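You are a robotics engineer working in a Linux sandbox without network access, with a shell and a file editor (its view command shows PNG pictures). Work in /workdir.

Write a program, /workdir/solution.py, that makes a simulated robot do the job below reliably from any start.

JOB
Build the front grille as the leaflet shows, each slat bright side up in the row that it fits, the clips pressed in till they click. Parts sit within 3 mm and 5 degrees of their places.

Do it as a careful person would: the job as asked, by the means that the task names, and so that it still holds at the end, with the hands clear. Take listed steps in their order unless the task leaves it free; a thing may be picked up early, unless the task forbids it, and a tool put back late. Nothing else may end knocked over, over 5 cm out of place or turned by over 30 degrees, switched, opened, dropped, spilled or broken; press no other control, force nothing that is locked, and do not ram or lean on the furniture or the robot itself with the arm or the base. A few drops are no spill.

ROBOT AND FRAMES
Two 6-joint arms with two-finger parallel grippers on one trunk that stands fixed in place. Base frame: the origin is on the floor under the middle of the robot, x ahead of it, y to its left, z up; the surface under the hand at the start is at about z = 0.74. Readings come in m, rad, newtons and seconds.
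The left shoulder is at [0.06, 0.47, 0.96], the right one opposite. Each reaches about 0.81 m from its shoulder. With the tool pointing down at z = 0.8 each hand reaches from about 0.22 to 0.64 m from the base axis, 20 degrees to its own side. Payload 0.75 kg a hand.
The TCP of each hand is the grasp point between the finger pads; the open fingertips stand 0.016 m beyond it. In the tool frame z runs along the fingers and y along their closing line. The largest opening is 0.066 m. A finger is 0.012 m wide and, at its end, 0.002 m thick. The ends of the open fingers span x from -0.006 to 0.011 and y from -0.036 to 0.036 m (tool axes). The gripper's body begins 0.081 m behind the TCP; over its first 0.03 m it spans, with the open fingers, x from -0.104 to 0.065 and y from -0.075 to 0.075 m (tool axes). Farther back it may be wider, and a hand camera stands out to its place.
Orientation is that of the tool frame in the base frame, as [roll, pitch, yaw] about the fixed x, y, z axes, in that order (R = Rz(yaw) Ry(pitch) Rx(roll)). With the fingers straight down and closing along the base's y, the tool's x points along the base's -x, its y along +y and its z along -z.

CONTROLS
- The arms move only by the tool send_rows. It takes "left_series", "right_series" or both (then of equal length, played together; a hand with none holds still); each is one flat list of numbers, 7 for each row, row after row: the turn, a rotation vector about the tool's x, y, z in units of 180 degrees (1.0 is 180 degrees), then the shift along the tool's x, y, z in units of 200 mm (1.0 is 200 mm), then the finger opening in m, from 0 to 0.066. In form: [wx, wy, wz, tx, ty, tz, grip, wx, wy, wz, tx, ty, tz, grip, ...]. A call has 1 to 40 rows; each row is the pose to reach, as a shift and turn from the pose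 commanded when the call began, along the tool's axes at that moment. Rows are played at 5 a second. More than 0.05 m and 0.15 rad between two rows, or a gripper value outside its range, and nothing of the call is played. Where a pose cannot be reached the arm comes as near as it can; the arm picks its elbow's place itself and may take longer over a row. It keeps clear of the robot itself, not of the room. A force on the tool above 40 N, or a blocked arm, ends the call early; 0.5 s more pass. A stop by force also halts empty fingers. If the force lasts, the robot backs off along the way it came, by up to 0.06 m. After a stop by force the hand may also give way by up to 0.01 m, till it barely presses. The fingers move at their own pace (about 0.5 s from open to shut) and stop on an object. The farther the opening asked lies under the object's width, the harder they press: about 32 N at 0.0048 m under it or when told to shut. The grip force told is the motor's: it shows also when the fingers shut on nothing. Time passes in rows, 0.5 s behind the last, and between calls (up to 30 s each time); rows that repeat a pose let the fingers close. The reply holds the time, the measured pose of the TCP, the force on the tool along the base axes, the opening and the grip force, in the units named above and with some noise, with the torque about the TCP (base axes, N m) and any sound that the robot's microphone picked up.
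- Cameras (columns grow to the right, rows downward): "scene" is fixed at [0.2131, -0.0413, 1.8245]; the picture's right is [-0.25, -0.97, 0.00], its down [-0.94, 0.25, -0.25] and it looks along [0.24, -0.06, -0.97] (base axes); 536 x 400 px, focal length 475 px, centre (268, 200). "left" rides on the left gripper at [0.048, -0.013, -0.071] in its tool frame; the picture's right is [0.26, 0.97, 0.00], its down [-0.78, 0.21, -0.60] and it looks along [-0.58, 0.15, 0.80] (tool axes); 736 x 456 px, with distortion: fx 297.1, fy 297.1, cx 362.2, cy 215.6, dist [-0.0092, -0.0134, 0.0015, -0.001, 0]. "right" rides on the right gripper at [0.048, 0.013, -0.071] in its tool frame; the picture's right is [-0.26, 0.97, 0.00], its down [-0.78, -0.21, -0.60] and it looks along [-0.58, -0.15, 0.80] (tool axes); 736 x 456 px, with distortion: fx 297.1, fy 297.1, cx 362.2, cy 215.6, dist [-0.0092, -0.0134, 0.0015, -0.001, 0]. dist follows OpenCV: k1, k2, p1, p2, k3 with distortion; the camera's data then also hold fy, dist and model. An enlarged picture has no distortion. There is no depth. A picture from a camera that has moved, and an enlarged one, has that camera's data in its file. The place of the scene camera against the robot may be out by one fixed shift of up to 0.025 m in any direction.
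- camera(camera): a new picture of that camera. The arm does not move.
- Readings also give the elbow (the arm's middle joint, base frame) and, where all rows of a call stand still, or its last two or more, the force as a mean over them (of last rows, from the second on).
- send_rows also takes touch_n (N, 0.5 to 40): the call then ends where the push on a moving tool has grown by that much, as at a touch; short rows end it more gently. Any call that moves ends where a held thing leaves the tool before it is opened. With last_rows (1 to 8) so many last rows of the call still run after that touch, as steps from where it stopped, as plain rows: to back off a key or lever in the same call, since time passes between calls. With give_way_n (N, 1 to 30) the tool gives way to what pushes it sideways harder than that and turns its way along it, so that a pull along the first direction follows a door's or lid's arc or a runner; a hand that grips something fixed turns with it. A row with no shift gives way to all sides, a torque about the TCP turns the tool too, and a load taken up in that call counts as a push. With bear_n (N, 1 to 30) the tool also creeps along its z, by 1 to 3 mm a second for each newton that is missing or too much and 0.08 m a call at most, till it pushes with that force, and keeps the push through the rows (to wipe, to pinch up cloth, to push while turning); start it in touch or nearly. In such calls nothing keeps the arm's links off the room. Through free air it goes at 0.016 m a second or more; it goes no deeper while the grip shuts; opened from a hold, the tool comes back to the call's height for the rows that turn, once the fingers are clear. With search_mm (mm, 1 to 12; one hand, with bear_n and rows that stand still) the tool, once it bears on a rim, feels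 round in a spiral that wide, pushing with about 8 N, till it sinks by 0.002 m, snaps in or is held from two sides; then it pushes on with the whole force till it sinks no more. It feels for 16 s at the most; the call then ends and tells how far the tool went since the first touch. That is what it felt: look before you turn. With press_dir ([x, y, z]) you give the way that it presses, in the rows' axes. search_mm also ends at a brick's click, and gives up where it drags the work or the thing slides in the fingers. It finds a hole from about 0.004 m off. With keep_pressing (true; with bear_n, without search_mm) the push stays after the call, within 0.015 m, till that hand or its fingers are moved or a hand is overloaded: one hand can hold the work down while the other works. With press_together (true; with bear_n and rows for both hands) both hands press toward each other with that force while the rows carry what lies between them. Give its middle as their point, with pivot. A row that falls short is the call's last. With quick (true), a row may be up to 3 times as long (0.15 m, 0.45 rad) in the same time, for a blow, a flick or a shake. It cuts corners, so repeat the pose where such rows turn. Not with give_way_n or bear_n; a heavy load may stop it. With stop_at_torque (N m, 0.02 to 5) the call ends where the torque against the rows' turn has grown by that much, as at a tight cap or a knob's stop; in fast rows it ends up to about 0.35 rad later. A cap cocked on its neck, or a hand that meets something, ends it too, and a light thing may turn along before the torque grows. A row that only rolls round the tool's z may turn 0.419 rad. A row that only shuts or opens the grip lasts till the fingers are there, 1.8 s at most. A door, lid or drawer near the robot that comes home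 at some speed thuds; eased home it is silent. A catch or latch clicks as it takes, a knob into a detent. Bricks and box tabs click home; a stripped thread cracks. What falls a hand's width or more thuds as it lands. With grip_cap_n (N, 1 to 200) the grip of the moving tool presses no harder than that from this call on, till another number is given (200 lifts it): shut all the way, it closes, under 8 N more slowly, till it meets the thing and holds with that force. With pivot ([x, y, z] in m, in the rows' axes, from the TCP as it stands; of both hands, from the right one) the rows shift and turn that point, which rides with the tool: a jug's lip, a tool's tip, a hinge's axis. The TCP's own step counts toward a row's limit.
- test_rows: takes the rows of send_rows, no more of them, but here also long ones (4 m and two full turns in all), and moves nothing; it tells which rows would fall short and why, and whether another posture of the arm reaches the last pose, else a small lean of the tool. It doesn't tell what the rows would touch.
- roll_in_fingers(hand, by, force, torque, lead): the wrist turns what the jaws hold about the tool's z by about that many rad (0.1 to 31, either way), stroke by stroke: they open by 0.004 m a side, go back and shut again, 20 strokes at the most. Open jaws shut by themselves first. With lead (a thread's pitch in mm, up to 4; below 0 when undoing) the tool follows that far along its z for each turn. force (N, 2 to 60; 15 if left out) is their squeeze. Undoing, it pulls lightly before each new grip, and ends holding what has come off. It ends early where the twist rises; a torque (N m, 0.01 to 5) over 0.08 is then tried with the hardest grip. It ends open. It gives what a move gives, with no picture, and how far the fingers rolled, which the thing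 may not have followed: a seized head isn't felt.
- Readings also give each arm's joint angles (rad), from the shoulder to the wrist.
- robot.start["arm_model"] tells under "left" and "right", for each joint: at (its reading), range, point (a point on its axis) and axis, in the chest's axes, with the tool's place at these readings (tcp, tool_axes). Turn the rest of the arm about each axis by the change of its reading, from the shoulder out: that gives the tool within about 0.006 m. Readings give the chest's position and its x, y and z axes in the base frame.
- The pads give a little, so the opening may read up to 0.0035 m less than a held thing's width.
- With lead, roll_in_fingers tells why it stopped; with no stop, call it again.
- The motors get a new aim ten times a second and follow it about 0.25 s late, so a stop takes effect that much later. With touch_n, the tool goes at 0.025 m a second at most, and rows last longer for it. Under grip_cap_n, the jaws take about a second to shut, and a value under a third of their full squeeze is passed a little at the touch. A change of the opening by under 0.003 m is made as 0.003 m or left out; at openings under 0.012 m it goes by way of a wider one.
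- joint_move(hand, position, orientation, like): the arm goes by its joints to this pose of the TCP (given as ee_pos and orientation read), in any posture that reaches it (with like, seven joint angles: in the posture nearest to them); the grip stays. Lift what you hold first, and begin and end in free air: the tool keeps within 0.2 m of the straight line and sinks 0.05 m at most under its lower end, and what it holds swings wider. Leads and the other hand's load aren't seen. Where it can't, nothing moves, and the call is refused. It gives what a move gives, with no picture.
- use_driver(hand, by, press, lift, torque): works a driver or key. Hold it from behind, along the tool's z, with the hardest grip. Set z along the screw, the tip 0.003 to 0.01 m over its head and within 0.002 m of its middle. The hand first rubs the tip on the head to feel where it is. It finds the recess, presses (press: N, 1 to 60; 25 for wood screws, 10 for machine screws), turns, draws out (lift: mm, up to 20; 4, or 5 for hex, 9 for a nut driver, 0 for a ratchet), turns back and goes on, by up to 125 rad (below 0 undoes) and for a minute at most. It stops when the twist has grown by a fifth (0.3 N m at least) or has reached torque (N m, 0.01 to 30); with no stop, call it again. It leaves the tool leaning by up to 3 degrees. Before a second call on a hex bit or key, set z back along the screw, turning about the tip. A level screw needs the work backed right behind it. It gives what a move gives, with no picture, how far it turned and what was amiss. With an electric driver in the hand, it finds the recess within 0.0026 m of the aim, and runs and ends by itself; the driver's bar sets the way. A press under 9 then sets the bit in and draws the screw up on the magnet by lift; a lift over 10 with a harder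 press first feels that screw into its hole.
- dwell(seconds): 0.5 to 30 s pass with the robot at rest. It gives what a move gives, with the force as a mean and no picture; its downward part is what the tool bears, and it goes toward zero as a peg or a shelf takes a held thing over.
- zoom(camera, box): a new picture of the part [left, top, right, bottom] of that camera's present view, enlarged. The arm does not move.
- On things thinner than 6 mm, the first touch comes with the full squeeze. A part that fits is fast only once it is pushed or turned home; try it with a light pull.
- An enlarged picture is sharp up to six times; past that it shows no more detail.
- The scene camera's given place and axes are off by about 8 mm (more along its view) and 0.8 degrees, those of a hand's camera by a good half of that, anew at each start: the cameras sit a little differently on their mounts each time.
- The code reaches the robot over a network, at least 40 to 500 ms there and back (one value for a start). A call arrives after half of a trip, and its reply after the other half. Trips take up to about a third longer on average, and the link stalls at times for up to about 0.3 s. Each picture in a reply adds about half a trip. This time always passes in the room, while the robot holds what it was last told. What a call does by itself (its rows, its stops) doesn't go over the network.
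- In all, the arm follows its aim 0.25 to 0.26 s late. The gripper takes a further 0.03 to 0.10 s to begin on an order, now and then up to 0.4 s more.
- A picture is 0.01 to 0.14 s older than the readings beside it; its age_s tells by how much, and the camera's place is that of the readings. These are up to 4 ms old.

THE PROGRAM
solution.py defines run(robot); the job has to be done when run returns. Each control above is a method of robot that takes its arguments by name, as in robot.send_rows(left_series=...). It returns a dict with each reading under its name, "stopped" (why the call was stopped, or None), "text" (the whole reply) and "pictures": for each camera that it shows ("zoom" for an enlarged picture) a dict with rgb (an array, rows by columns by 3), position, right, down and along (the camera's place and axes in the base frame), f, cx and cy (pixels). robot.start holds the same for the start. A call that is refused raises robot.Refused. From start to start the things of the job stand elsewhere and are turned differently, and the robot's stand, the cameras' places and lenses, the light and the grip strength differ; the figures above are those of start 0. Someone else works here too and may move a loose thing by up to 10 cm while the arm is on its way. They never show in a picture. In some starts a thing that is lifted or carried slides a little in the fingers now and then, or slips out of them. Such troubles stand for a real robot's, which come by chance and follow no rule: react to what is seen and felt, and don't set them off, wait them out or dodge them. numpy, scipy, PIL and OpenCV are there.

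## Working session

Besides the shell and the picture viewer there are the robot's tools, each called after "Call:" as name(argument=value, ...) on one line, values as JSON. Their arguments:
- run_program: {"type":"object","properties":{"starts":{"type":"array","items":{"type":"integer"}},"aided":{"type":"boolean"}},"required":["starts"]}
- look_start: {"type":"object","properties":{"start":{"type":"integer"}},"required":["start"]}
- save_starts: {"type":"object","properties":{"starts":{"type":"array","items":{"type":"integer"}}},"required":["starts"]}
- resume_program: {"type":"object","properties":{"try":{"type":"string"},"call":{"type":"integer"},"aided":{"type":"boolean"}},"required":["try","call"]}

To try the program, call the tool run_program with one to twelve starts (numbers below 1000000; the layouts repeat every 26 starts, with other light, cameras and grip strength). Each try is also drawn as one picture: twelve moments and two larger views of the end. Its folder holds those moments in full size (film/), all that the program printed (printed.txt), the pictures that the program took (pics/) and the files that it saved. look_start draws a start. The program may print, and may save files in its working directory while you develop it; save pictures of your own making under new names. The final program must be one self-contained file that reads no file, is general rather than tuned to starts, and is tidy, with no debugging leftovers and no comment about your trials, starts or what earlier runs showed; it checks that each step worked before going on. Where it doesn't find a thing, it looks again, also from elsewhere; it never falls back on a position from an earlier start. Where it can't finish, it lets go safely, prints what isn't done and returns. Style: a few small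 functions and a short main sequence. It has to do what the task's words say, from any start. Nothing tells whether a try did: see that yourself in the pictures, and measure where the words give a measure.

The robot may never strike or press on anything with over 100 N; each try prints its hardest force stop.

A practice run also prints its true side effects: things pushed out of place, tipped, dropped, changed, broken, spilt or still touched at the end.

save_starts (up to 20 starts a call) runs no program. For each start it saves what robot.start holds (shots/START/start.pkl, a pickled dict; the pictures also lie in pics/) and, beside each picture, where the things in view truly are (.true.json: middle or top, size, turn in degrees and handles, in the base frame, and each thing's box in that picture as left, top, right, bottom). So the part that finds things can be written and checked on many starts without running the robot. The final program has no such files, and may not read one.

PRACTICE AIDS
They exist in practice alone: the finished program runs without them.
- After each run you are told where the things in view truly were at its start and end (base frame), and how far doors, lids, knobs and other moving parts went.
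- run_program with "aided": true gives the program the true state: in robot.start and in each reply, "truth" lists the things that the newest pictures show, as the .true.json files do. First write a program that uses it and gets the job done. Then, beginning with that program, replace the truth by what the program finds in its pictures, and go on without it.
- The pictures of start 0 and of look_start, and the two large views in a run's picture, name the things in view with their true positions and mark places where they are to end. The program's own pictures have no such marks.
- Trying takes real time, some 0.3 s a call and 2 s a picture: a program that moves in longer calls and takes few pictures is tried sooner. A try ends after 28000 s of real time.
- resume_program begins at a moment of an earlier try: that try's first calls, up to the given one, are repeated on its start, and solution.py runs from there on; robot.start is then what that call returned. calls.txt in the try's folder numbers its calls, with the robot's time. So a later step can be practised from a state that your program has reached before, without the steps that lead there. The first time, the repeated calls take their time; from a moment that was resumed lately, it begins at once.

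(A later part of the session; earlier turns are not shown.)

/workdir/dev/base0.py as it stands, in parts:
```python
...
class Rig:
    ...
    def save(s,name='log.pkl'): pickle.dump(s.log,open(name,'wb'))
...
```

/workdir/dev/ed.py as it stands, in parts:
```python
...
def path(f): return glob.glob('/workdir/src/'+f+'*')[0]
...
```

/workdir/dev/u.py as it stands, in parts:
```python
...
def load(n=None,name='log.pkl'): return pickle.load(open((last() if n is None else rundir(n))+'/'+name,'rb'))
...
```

View /workdir/tmp/a.png

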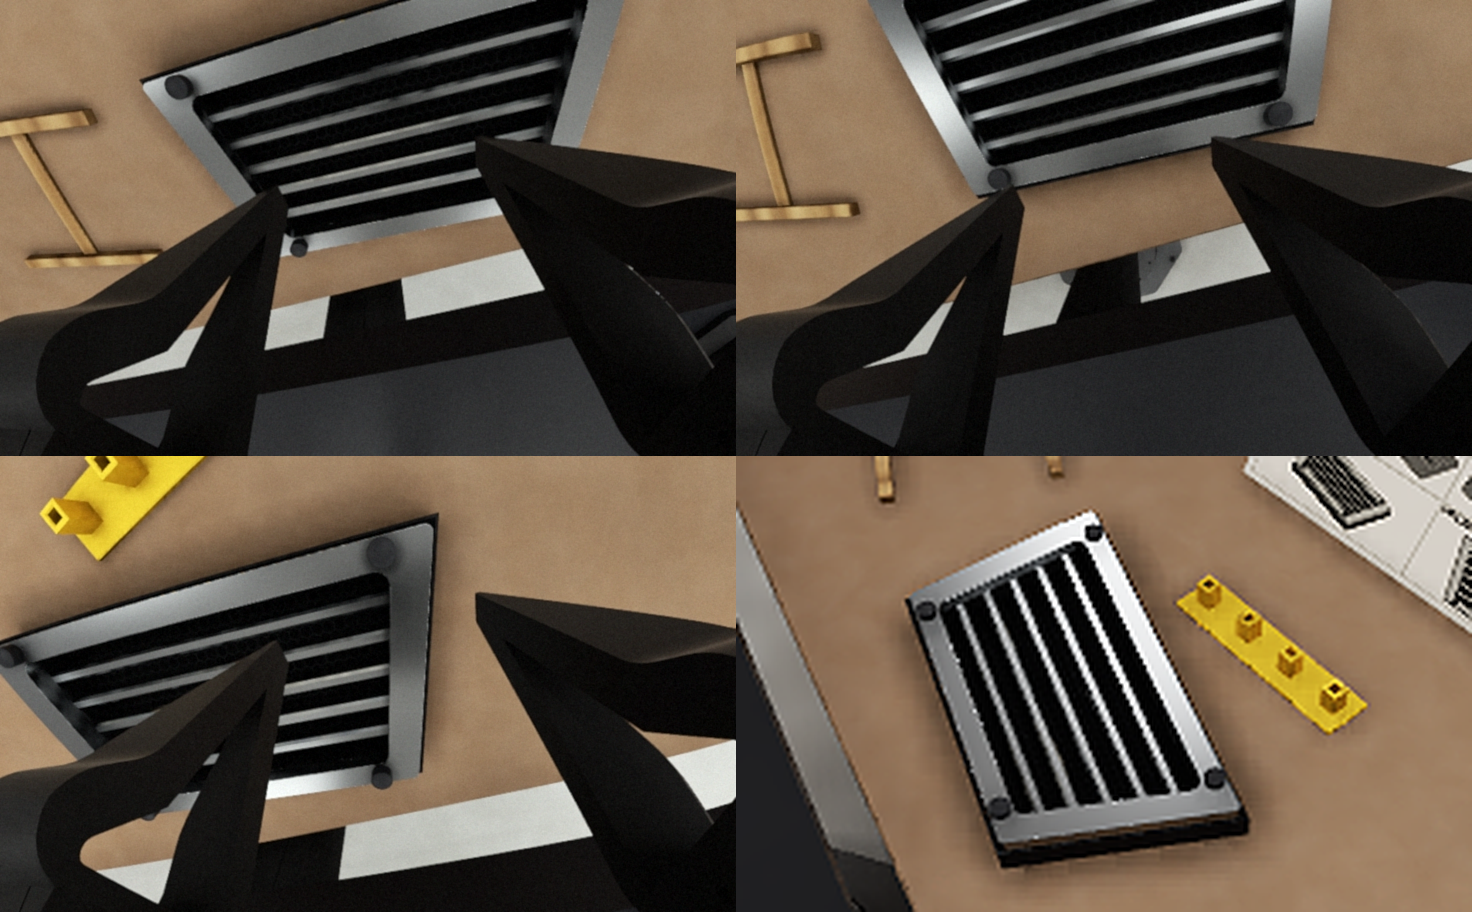

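```bash
cd /workdir && sed -n 440,612p runs/093_start1236/calls.txt | awk '{printf "%s:%s:%s ", $1,$2,substr($4,1,1)}'; echo; ls runs/093_start1236/pics | grep png | sort -n | awk -F_ '$1>480 && $1<670' | tr '\n' ' '; grep -n "def side_views" -A32 src/f_bench.py; grep -n "def travel" -A60 src/f_bench.py; grep -n "^LIFT\|LIFT =" src/*.py
```

```text
440:862.1:s 441:863.4:s 442:864.6:s 443:865.9:s 444:868.3:s 445:873.4:s 446:874.5:s 447:875.5:s 448:876.3:j 449:882.2:s 450:883.2:s 451:883.4:c 452:885.3:s 453:886.3:s 454:886.5:c 455:888.8:s 456:889.9:s 457:890.0:c 458:898.3:s 459:906.4:s 460:907.5:s 461:907.6:c 462:915.8:s 463:922.2:s 464:923.2:s 465:923.4:c 466:929.9:s 467:937.2:s 468:938.2:s 469:938.4:c 470:945.7:s 471:954.0:s 472:955.0:s 473:955.2:c 474:957.1:s 475:958.1:s 476:958.3:c 477:966.6:s 478:966.8:z 479:967.0:z 480:967.2:z 481:967.4:z 482:977.8:s 483:978.9:s 484:979.0:c 485:981.5:s 486:982.6:s 487:982.7:c 488:987.8:s 489:988.9:s 490:989.0:c 491:1001.6:s 492:1008.8:s 493:1009.9:s 494:1010.0:c 495:1012.0:s 496:1013.0:s 497:1013.1:c 498:1017.9:s 499:1018.9:s 500:1019.0:c 501:1036.2:s 502:1037.3:s 503:1037.4:c 504:1038.8:s 505:1041.8:s 506:1044.0:s 507:1046.3:s 508:1048.5:s 509:1050.6:s 510:1052.6:s 511:1053.7:s 512:1056.3:s 513:1056.4:c 514:1064.4:s 515:1065.4:s 516:1065.5:z 517:1072.8:s 518:1073.8:s 519:1075.1:s 520:1082.9:s 521:1085.0:s 522:1087.3:s 523:1089.6:s 524:1091.8:s 525:1093.7:s 526:1095.5:s 527:1096.5:s 528:1097.6:s 529:1099.8:s 530:1107.1:s 531:1111.2:s 532:1112.2:s 533:1112.3:z 534:1119.6:s 535:1121.8:s 536:1124.1:s 537:1126.3:s 538:1127.6:s 539:1128.6:s 540:1129.7:s 541:1130.7:s 542:1131.7:s 543:1132.8:s 544:1133.8:s 545:1134.9:s 546:1135.9:s 547:1137.0:s 548:1138.0:s 549:1139.0:s 550:1140.1:s 551:1141.1:s 552:1142.2:s 553:1143.2:s 554:1144.2:s 555:1145.7:s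 556:1148.3:s 557:1149.4:s 558:1150.4:s 559:1155.5:s 560:1156.5:s 561:1156.7:c 562:1158.6:s 563:1159.6:s 564:1159.7:c 565:1162.1:s 566:1163.2:s 567:1163.3:c 568:1168.7:s 569:1170.1:s 570:1172.3:s 571:1174.7:s 572:1176.9:s 573:1179.0:s 574:1180.0:s 575:1181.3:s 576:1182.5:s 577:1185.6:s 578:1190.9:s 579:1192.0:s 580:1192.1:c 581:1194.0:s 582:1195.1:s 583:1195.2:c 584:1203.6:s 585:1203.7:z 586:1203.9:z 587:1204.1:z 588:1204.3:z 589:1215.2:s 590:1216.2:s 591:1216.4:c 592:1218.5:s 593:1219.6:s 594:1219.7:c 595:1223.9:s 596:1224.9:s 597:1225.0:c 598:1237.8:s 599:1246.3:s 600:1247.3:s 601:1247.5:c 602:1256.0:s 603:1264.8:s 604:1266.0:s 605:1267.1:s 606:1267.2:c 607:1269.9:s 608:1271.0:s 609:1271.1:c 610:1306.2:s 611:1307.2:s 612:1307.4:c 
500_right.png 503_right.png 506_right.png 510_left.png 515_right.png 519_left.png 523_right.png 527_right.png 529_zoom.png 530_zoom.png 531_zoom.png 532_zoom.png 535_right.png 538_right.png 541_right.png 546_left.png 549_left.png 552_left.png 555_left.png 565_left.png 569_zoom.png 586_zoom.png 615_right.png 618_right.png 621_right.png 635_right.png 638_right.png 640_zoom.png 641_zoom.png 642_zoom.png 643_zoom.png 646_right.png 649_right.png 652_right.png 657_left.png 662_right.png 665_right.png 668_right.png 133:    def side_views(self, arm):
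134-        """Enlarged views by the scene camera of the fingers from the side, against the bare table."""
135-        scene, options = self.scene, []
136-        points = grid([0.36, -0.6], [0.53, 0.61], TABLE + 0.19, 0.08).reshape(-1, 3)
137-        around = scene.project(points[:, None] + grid([-0.05] * 2, [0.05] * 2, 0, 0.005).reshape(-1, 3))
138-        clutter = np.nan_to_num(scene.sample(blackness(scene), around), nan=1).mean(axis=1)
139-        for (point, share), spin, side in itertools.product(zip(points, clutter), range(0, 360, 20), (90, -90)):
140-            q = arm.solve(axes_along(point, scene.T[:3, 3] - point) @ turned(X, spin) @ turned(Z, side))
141-            if q is not None:
142-                options.append((10 * share ** 0.5 + 0.4 * norm(q - arm.goal) + 5 * max(0, q[4] - 1.5), q))
143-        self.park(self.other(arm))
144-        options.sort(key=lambda option: option[0])
145-        for _, q in options:
146-            if norm(q - arm.goal) > 0.6 and self.is_free(arm, q):
147-                self.travel(arm, q)
148-                arm.rest()
149-                size = np.array(scene.light.shape[::-1]) / 2
150-                middle = np.clip(scene.project(arm.tool()[:3, 3]) / 2, size / 11, size * 10 / 11)
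151-                window = np.r_[middle - size / 12, middle + size / 12].round()
152-                yield View(self.robot.zoom(camera="scene", box=window.tolist())["pictures"]["zoom"], scene.T)
153-
154-    def overview(self):
155-        """The scene camera's whole view, put together from four enlarged quarters."""
156-        self.park(*self.arms)
157-        height, width = (size // 2 for size in self.robot.start["pictures"]["scene"]["rgb"].shape[:2])
158-        quarters = [self.robot.zoom(camera="scene", box=[x, y, x + width, y + height])["pictures"]["zoom"]
159-                    for y in (0, height) for x in (0, width)]
160-        a, b, c, d = (quarter["rgb"] for quarter in quarters)
161-        return View(dict(quarters[0], rgb=np.vstack([np.hstack([a, b]), np.hstack([c, d])])), self.scene_pose)
162-
163-    def hand_views(self):
164-        """The hands' views of the table, one after the other, from its middle outward."""
165-        for y in sorted(np.arange(-0.6, 0.61, 0.12), key=abs):
54:    def travel(self, arm, q):
55-        """Takes the arm to q, by a higher and nearer way where the straight one is not free."""
56-        if q is None:
57-            raise Trouble(f"a pose is out of the {arm.side} arm's reach")
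58-        if arm.lost:
59-            with contextlib.suppress(self.robot.Refused):
60-                arm.jump(arm.goal)
61-        things = self.walls() + carried(self.other(arm), self.other(arm).tool())
62-        ends = [arm.tool(arm.goal), arm.tool(q)]
63-        needed = np.min([gaps(carried(arm, T), things) for T in ends], axis=0).clip(max=0.025) - 0.002
64-        best = -0.012, None
65-        for rise, back in DETOURS:
66-            vias = [arm.solve(pose(rise * Z + back * unit((arm.shoulder - T[:3, 3]) * [1, 1, 0])) @ T) for T in ends]
67-            stops = [arm.goal] + [via for via in vias if via is not None and rise] + [q]
68-            path = [row for a, b in zip(stops, stops[1:]) for row in arm.swing(a, b)]
69-            spare = min((gaps(carried(arm, arm.tool(row)), things) - needed).min() for row in path)
70-            best = max(best, (spare, path), key=lambda option: option[0])
71-            if spare >= 0:
72-                break
73-        if best[1] is None:
74-            raise Trouble(f"there is no free way for the {arm.side} arm")
75-        if not arm.follow(best[1]):
76-            raise Trouble(f"the {arm.side} arm did not arrive: {arm.reply['stopped'] or 'it fell short'}")
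77-
78-    def park(self, *arms):
79-        for arm in arms:
80-            if norm(arm.goal - arm.parked) > 0.01:
81-                self.travel(arm, arm.parked)
82-
83-    def eye_posture(self, arm, eye, gaze):
84-        """The posture in which the camera is at eye, whose z axis lies this far off the fingers' way."""
85-        return arm.solve(eye @ DOWN @ turned(Y, gaze) @ pose(-arm.mount[:3, 3]))
86-
87-    def is_free(self, arm, q):
88-        return gaps([(hand_body(OPEN), arm.tool(q))], self.walls()).min() > 0.012
89-
90-    def look_from(self, arm, q):
91-        self.park(self.other(arm))
92-        arm.grip = OPEN
93-        self.travel(arm, q)
94-        arm.rest()
95-        return arm.unfingered(arm.look())
96-
97-    def look_across(self, T, distance, shifts):
98-        """Views from above with T's x axis across the picture, one for each shift; the hand leans if it must."""
99-        point = T[:3, 3]
100-        arms = sorted(self.arms, key=lambda arm: norm(arm.shoulder - point))
101-        for lean, arm in itertools.product(np.arange(0, 0.8, 0.07), arms):
102-            above = pose(point, lean * unit(np.cross(point - arm.shoulder, Z))) @ pose(turn=yaw_of(T) * Z)
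103-            paths = [[self.eye_posture(arm, above @ shift @ turned(Z, spin) @ pose(distance * Z), 15)
104-                      for shift in shifts] for spin in (90, -90)]
105-            paths = [path for path in paths if all(q is not None and self.is_free(arm, q) for q in path)]
106-            if paths:
107-                return [self.look_from(arm, q) for q in min(paths, key=lambda path: abs(path[0][5] - arm.goal[5]))]
108-        LOG('cannot look at', point)
109-        return []
110-
111-    def look_around(self, point, count=3, chance=lambda: 0):
112-        """Close views of a point, from directions that differ as much as the arms allow."""
113-        def cost(option):
114-            arm, q, way, strain = option
src/f_bench.py:3:LIFT = 0.07
```

```bash
cd /workdir && sed -n 365,452p runs/093_start1236/calls.txt | awk '{printf "%s:%s:%s ", $1,$2,substr($4,1,1)}'; echo; python3 - <<'E'
from PIL import Image, ImageDraw
import glob,os
fs=sorted(glob.glob('runs/093_start1236/pics/*.png'),key=lambda f:int(os.path.basename(f).split('_')[0]))
fs=[f for f in fs if 440<int(os.path.basename(f).split('_')[0])<=506][-9:]
o=Image.new('RGB',(1800,1116))
for i,f in enumerate(fs):
    im=Image.open(f).convert('RGB').resize((600,372)); ImageDraw.Draw(im).text((4,4),os.path.basename(f),fill='red'); o.paste(im,(600*(i%3),372*(i//3)))
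o.save('tmp/a.png')
E
```

```text
365:720.0:s 366:721.2:s 367:723.9:s 368:730.4:s 369:732.8:s 370:735.0:s 371:737.3:s 372:738.5:s 373:739.8:s 374:741.0:s 375:742.2:s 376:743.5:s 377:744.7:s 378:746.0:s 379:747.0:s 380:748.2:s 381:750.9:s 382:751.9:s 383:753.0:s 384:756.6:s 385:757.7:s 386:757.9:c 387:759.9:s 388:760.9:s 389:761.0:c 390:763.0:s 391:764.0:s 392:764.2:c 393:766.1:s 394:767.1:s 395:767.3:c 396:775.7:s 397:775.8:z 398:776.0:z 399:776.2:z 400:776.4:z 401:786.9:s 402:788.0:s 403:788.1:c 404:790.2:s 405:791.3:s 406:791.4:c 407:795.5:s 408:796.6:s 409:796.8:c 410:805.7:s 411:806.8:s 412:806.9:c 413:808.2:s 414:811.2:s 415:813.5:s 416:815.7:s 417:818.1:s 418:820.1:s 419:822.0:s 420:824.2:s 421:826.5:s 422:828.7:s 423:830.7:s 424:831.6:s 425:833.4:s 426:834.4:s 427:837.1:s 428:837.2:c 429:842.3:s 430:843.4:s 431:843.5:z 432:850.0:s 433:852.2:s 434:854.5:s 435:856.7:s 436:858.0:s 437:859.0:s 438:860.0:s 439:861.1:s 440:862.1:s 441:863.4:s 442:864.6:s 443:865.9:s 444:868.3:s 445:873.4:s 446:874.5:s 447:875.5:s 448:876.3:j 449:882.2:s 450:883.2:s 451:883.4:c 452:885.3:s 
```

View /workdir/tmp/a.png

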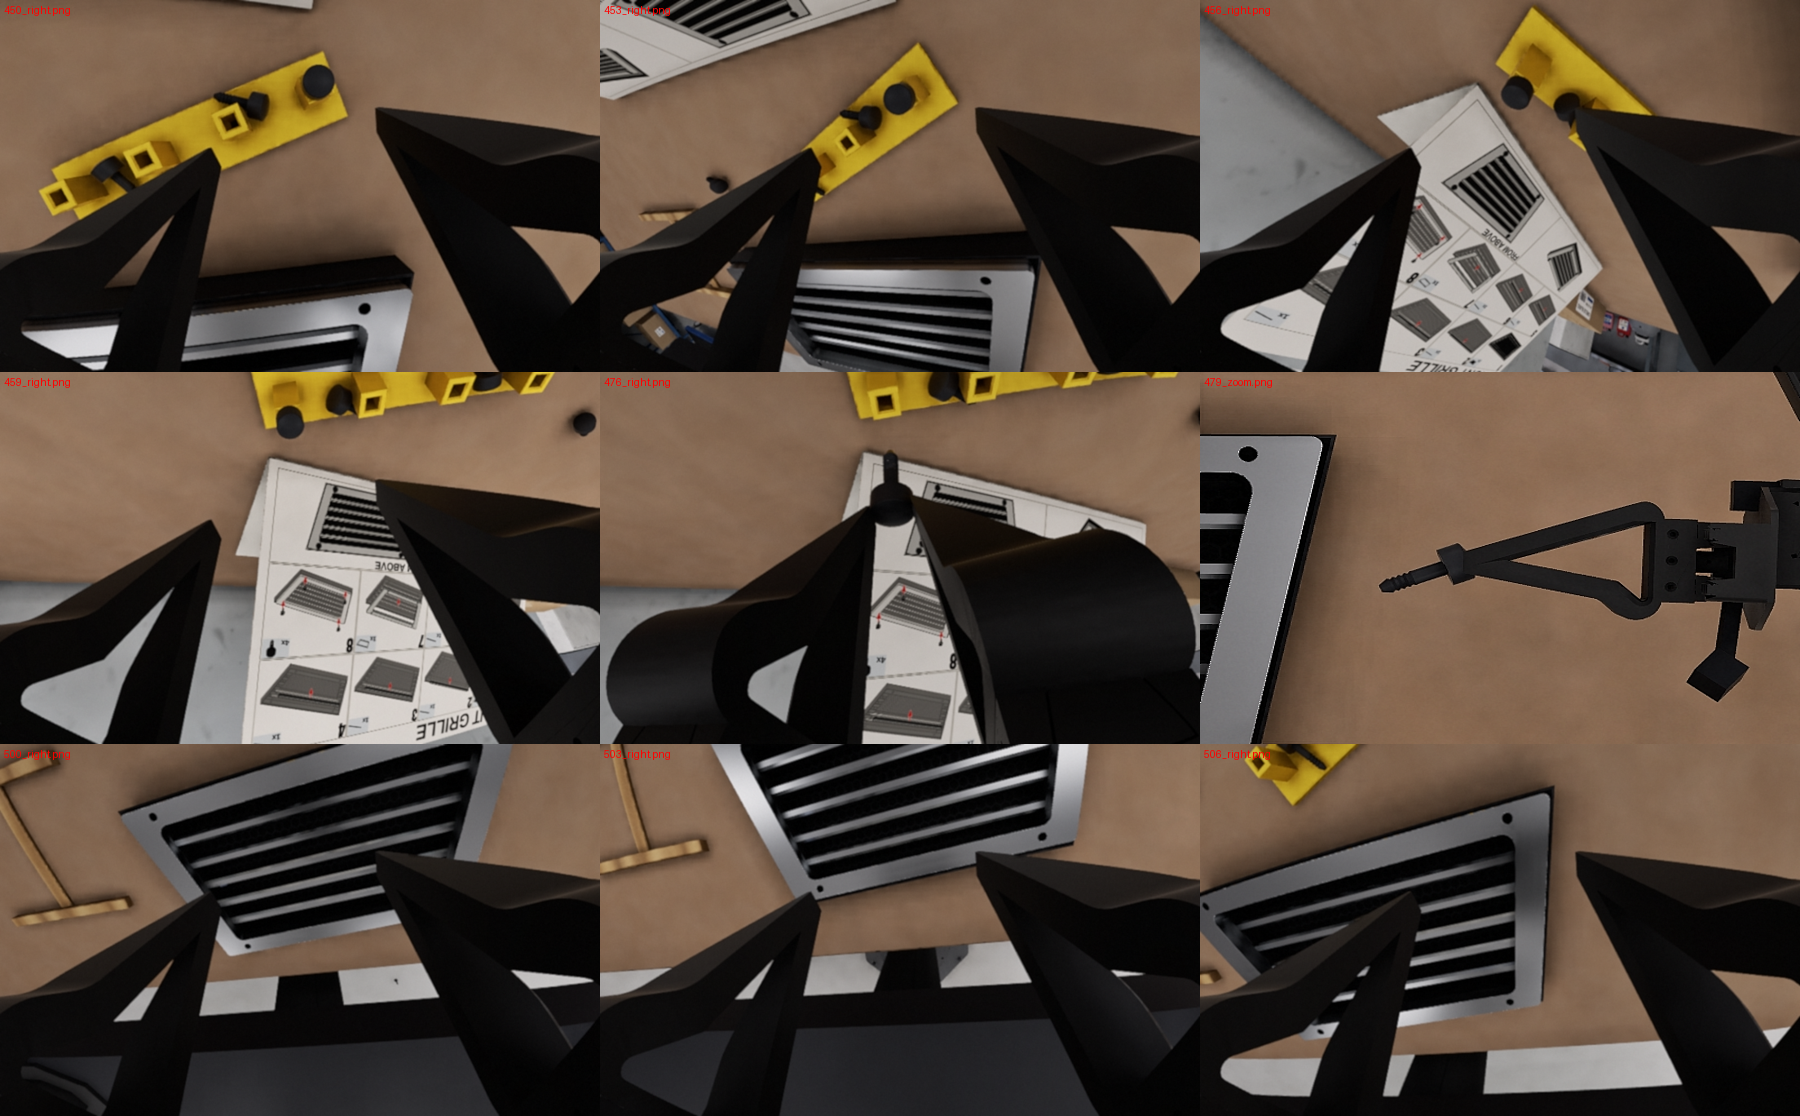

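```bash
cd /workdir && python3 - <<'E'
import json,numpy as np,glob,os
from PIL import Image
def at(f,px,z):
    j=json.load(open(f)); 
    d=np.array(j['along'])+np.array(j['right'])*(px[0]-j['cx'])/j['f']+np.array(j['down'])*(px[1]-j['cy'])/j['f']
    p=np.array(j['position']); return p+d*(z-p[2])/d[2]
print(json.load(open('runs/093_start1236/pics/479_zoom.json')))
import collections
c=collections.Counter()
for f in sorted(glob.glob('runs/09[23]_*/pics/*_zoom.json')):
    j=json.load(open(f))
    if j['f']>2500:
        w,h=Image.open(f[:-4]+'png').size
        p=at(f,(w/2,h/2),0.93)
        c[round(round((p[0]-0.36)/0.08)*0.08+0.36,2)]+=1
        if '1236' in f: print(f,p.round(3))
print(c)
f='runs/093_start1236/pics/503_right.json'
print('edge',at(f,(370,250),0.74).round(3))
print('speck',at('runs/093_start1236/pics/500_right.json',(396*736/600,(981-744)*456/372),0.0).round(3))
E
cat dev/drops.py | head -30
```

```text
{'position': [0.0707, -0.0949, 2.2727], 'right': [0.1, -0.995, 0.0], 'down': [-0.9574, -0.0962, -0.2722], 'along': [0.2709, 0.0272, -0.9622], 'f': 3159.4, 'cx': -238.2, 'cy': 131.5, 'age_s': 0.04}
runs/093_start1236/pics/479_zoom.json [ 0.44  -0.281  0.93 ]
runs/093_start1236/pics/569_zoom.json [0.438 0.203 0.93 ]
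runs/093_start1236/pics/586_zoom.json [ 0.438 -0.28   0.93 ]
runs/093_start1236/pics/740_zoom.json [ 0.438 -0.28   0.93 ]
runs/093_start1236/pics/758_zoom.json [0.438 0.203 0.93 ]
runs/093_start1236/pics/843_zoom.json [ 0.438 -0.28   0.93 ]
runs/093_start1236/pics/860_zoom.json [0.438 0.199 0.93 ]
Counter({0.52: 85, 0.44: 25, 0.36: 2})
edge [ 0.22  -0.009  0.74 ]
speck [-0.545 -0.329  0.   ]
from lib import *
RUNS=[(48,118),(49,122),(50,120),(51,129)]
def cases():
    for n,s in RUNS:
        o=ld(n,s,'out.pkl')
        for d in o['drops']:
            sc=runviews(n,s,d['scene']-3,d['scene'],('scene',))[0]
            a,b,c,e=(v.pic['rgb'] for v in sc); scene=View(dict(sc[0].pic,rgb=np.vstack([np.hstack([a,b]),np.hstack([c,e])])),o['scene'])
            views=[v.without(v.tool,finger_solids(v.width),5) for v in runviews(n,s,*d['calls'])[0]]
            yield dict(d,n=n,s=s,scene=scene,views=views,P=apply(d['frame'],d['p']))
```

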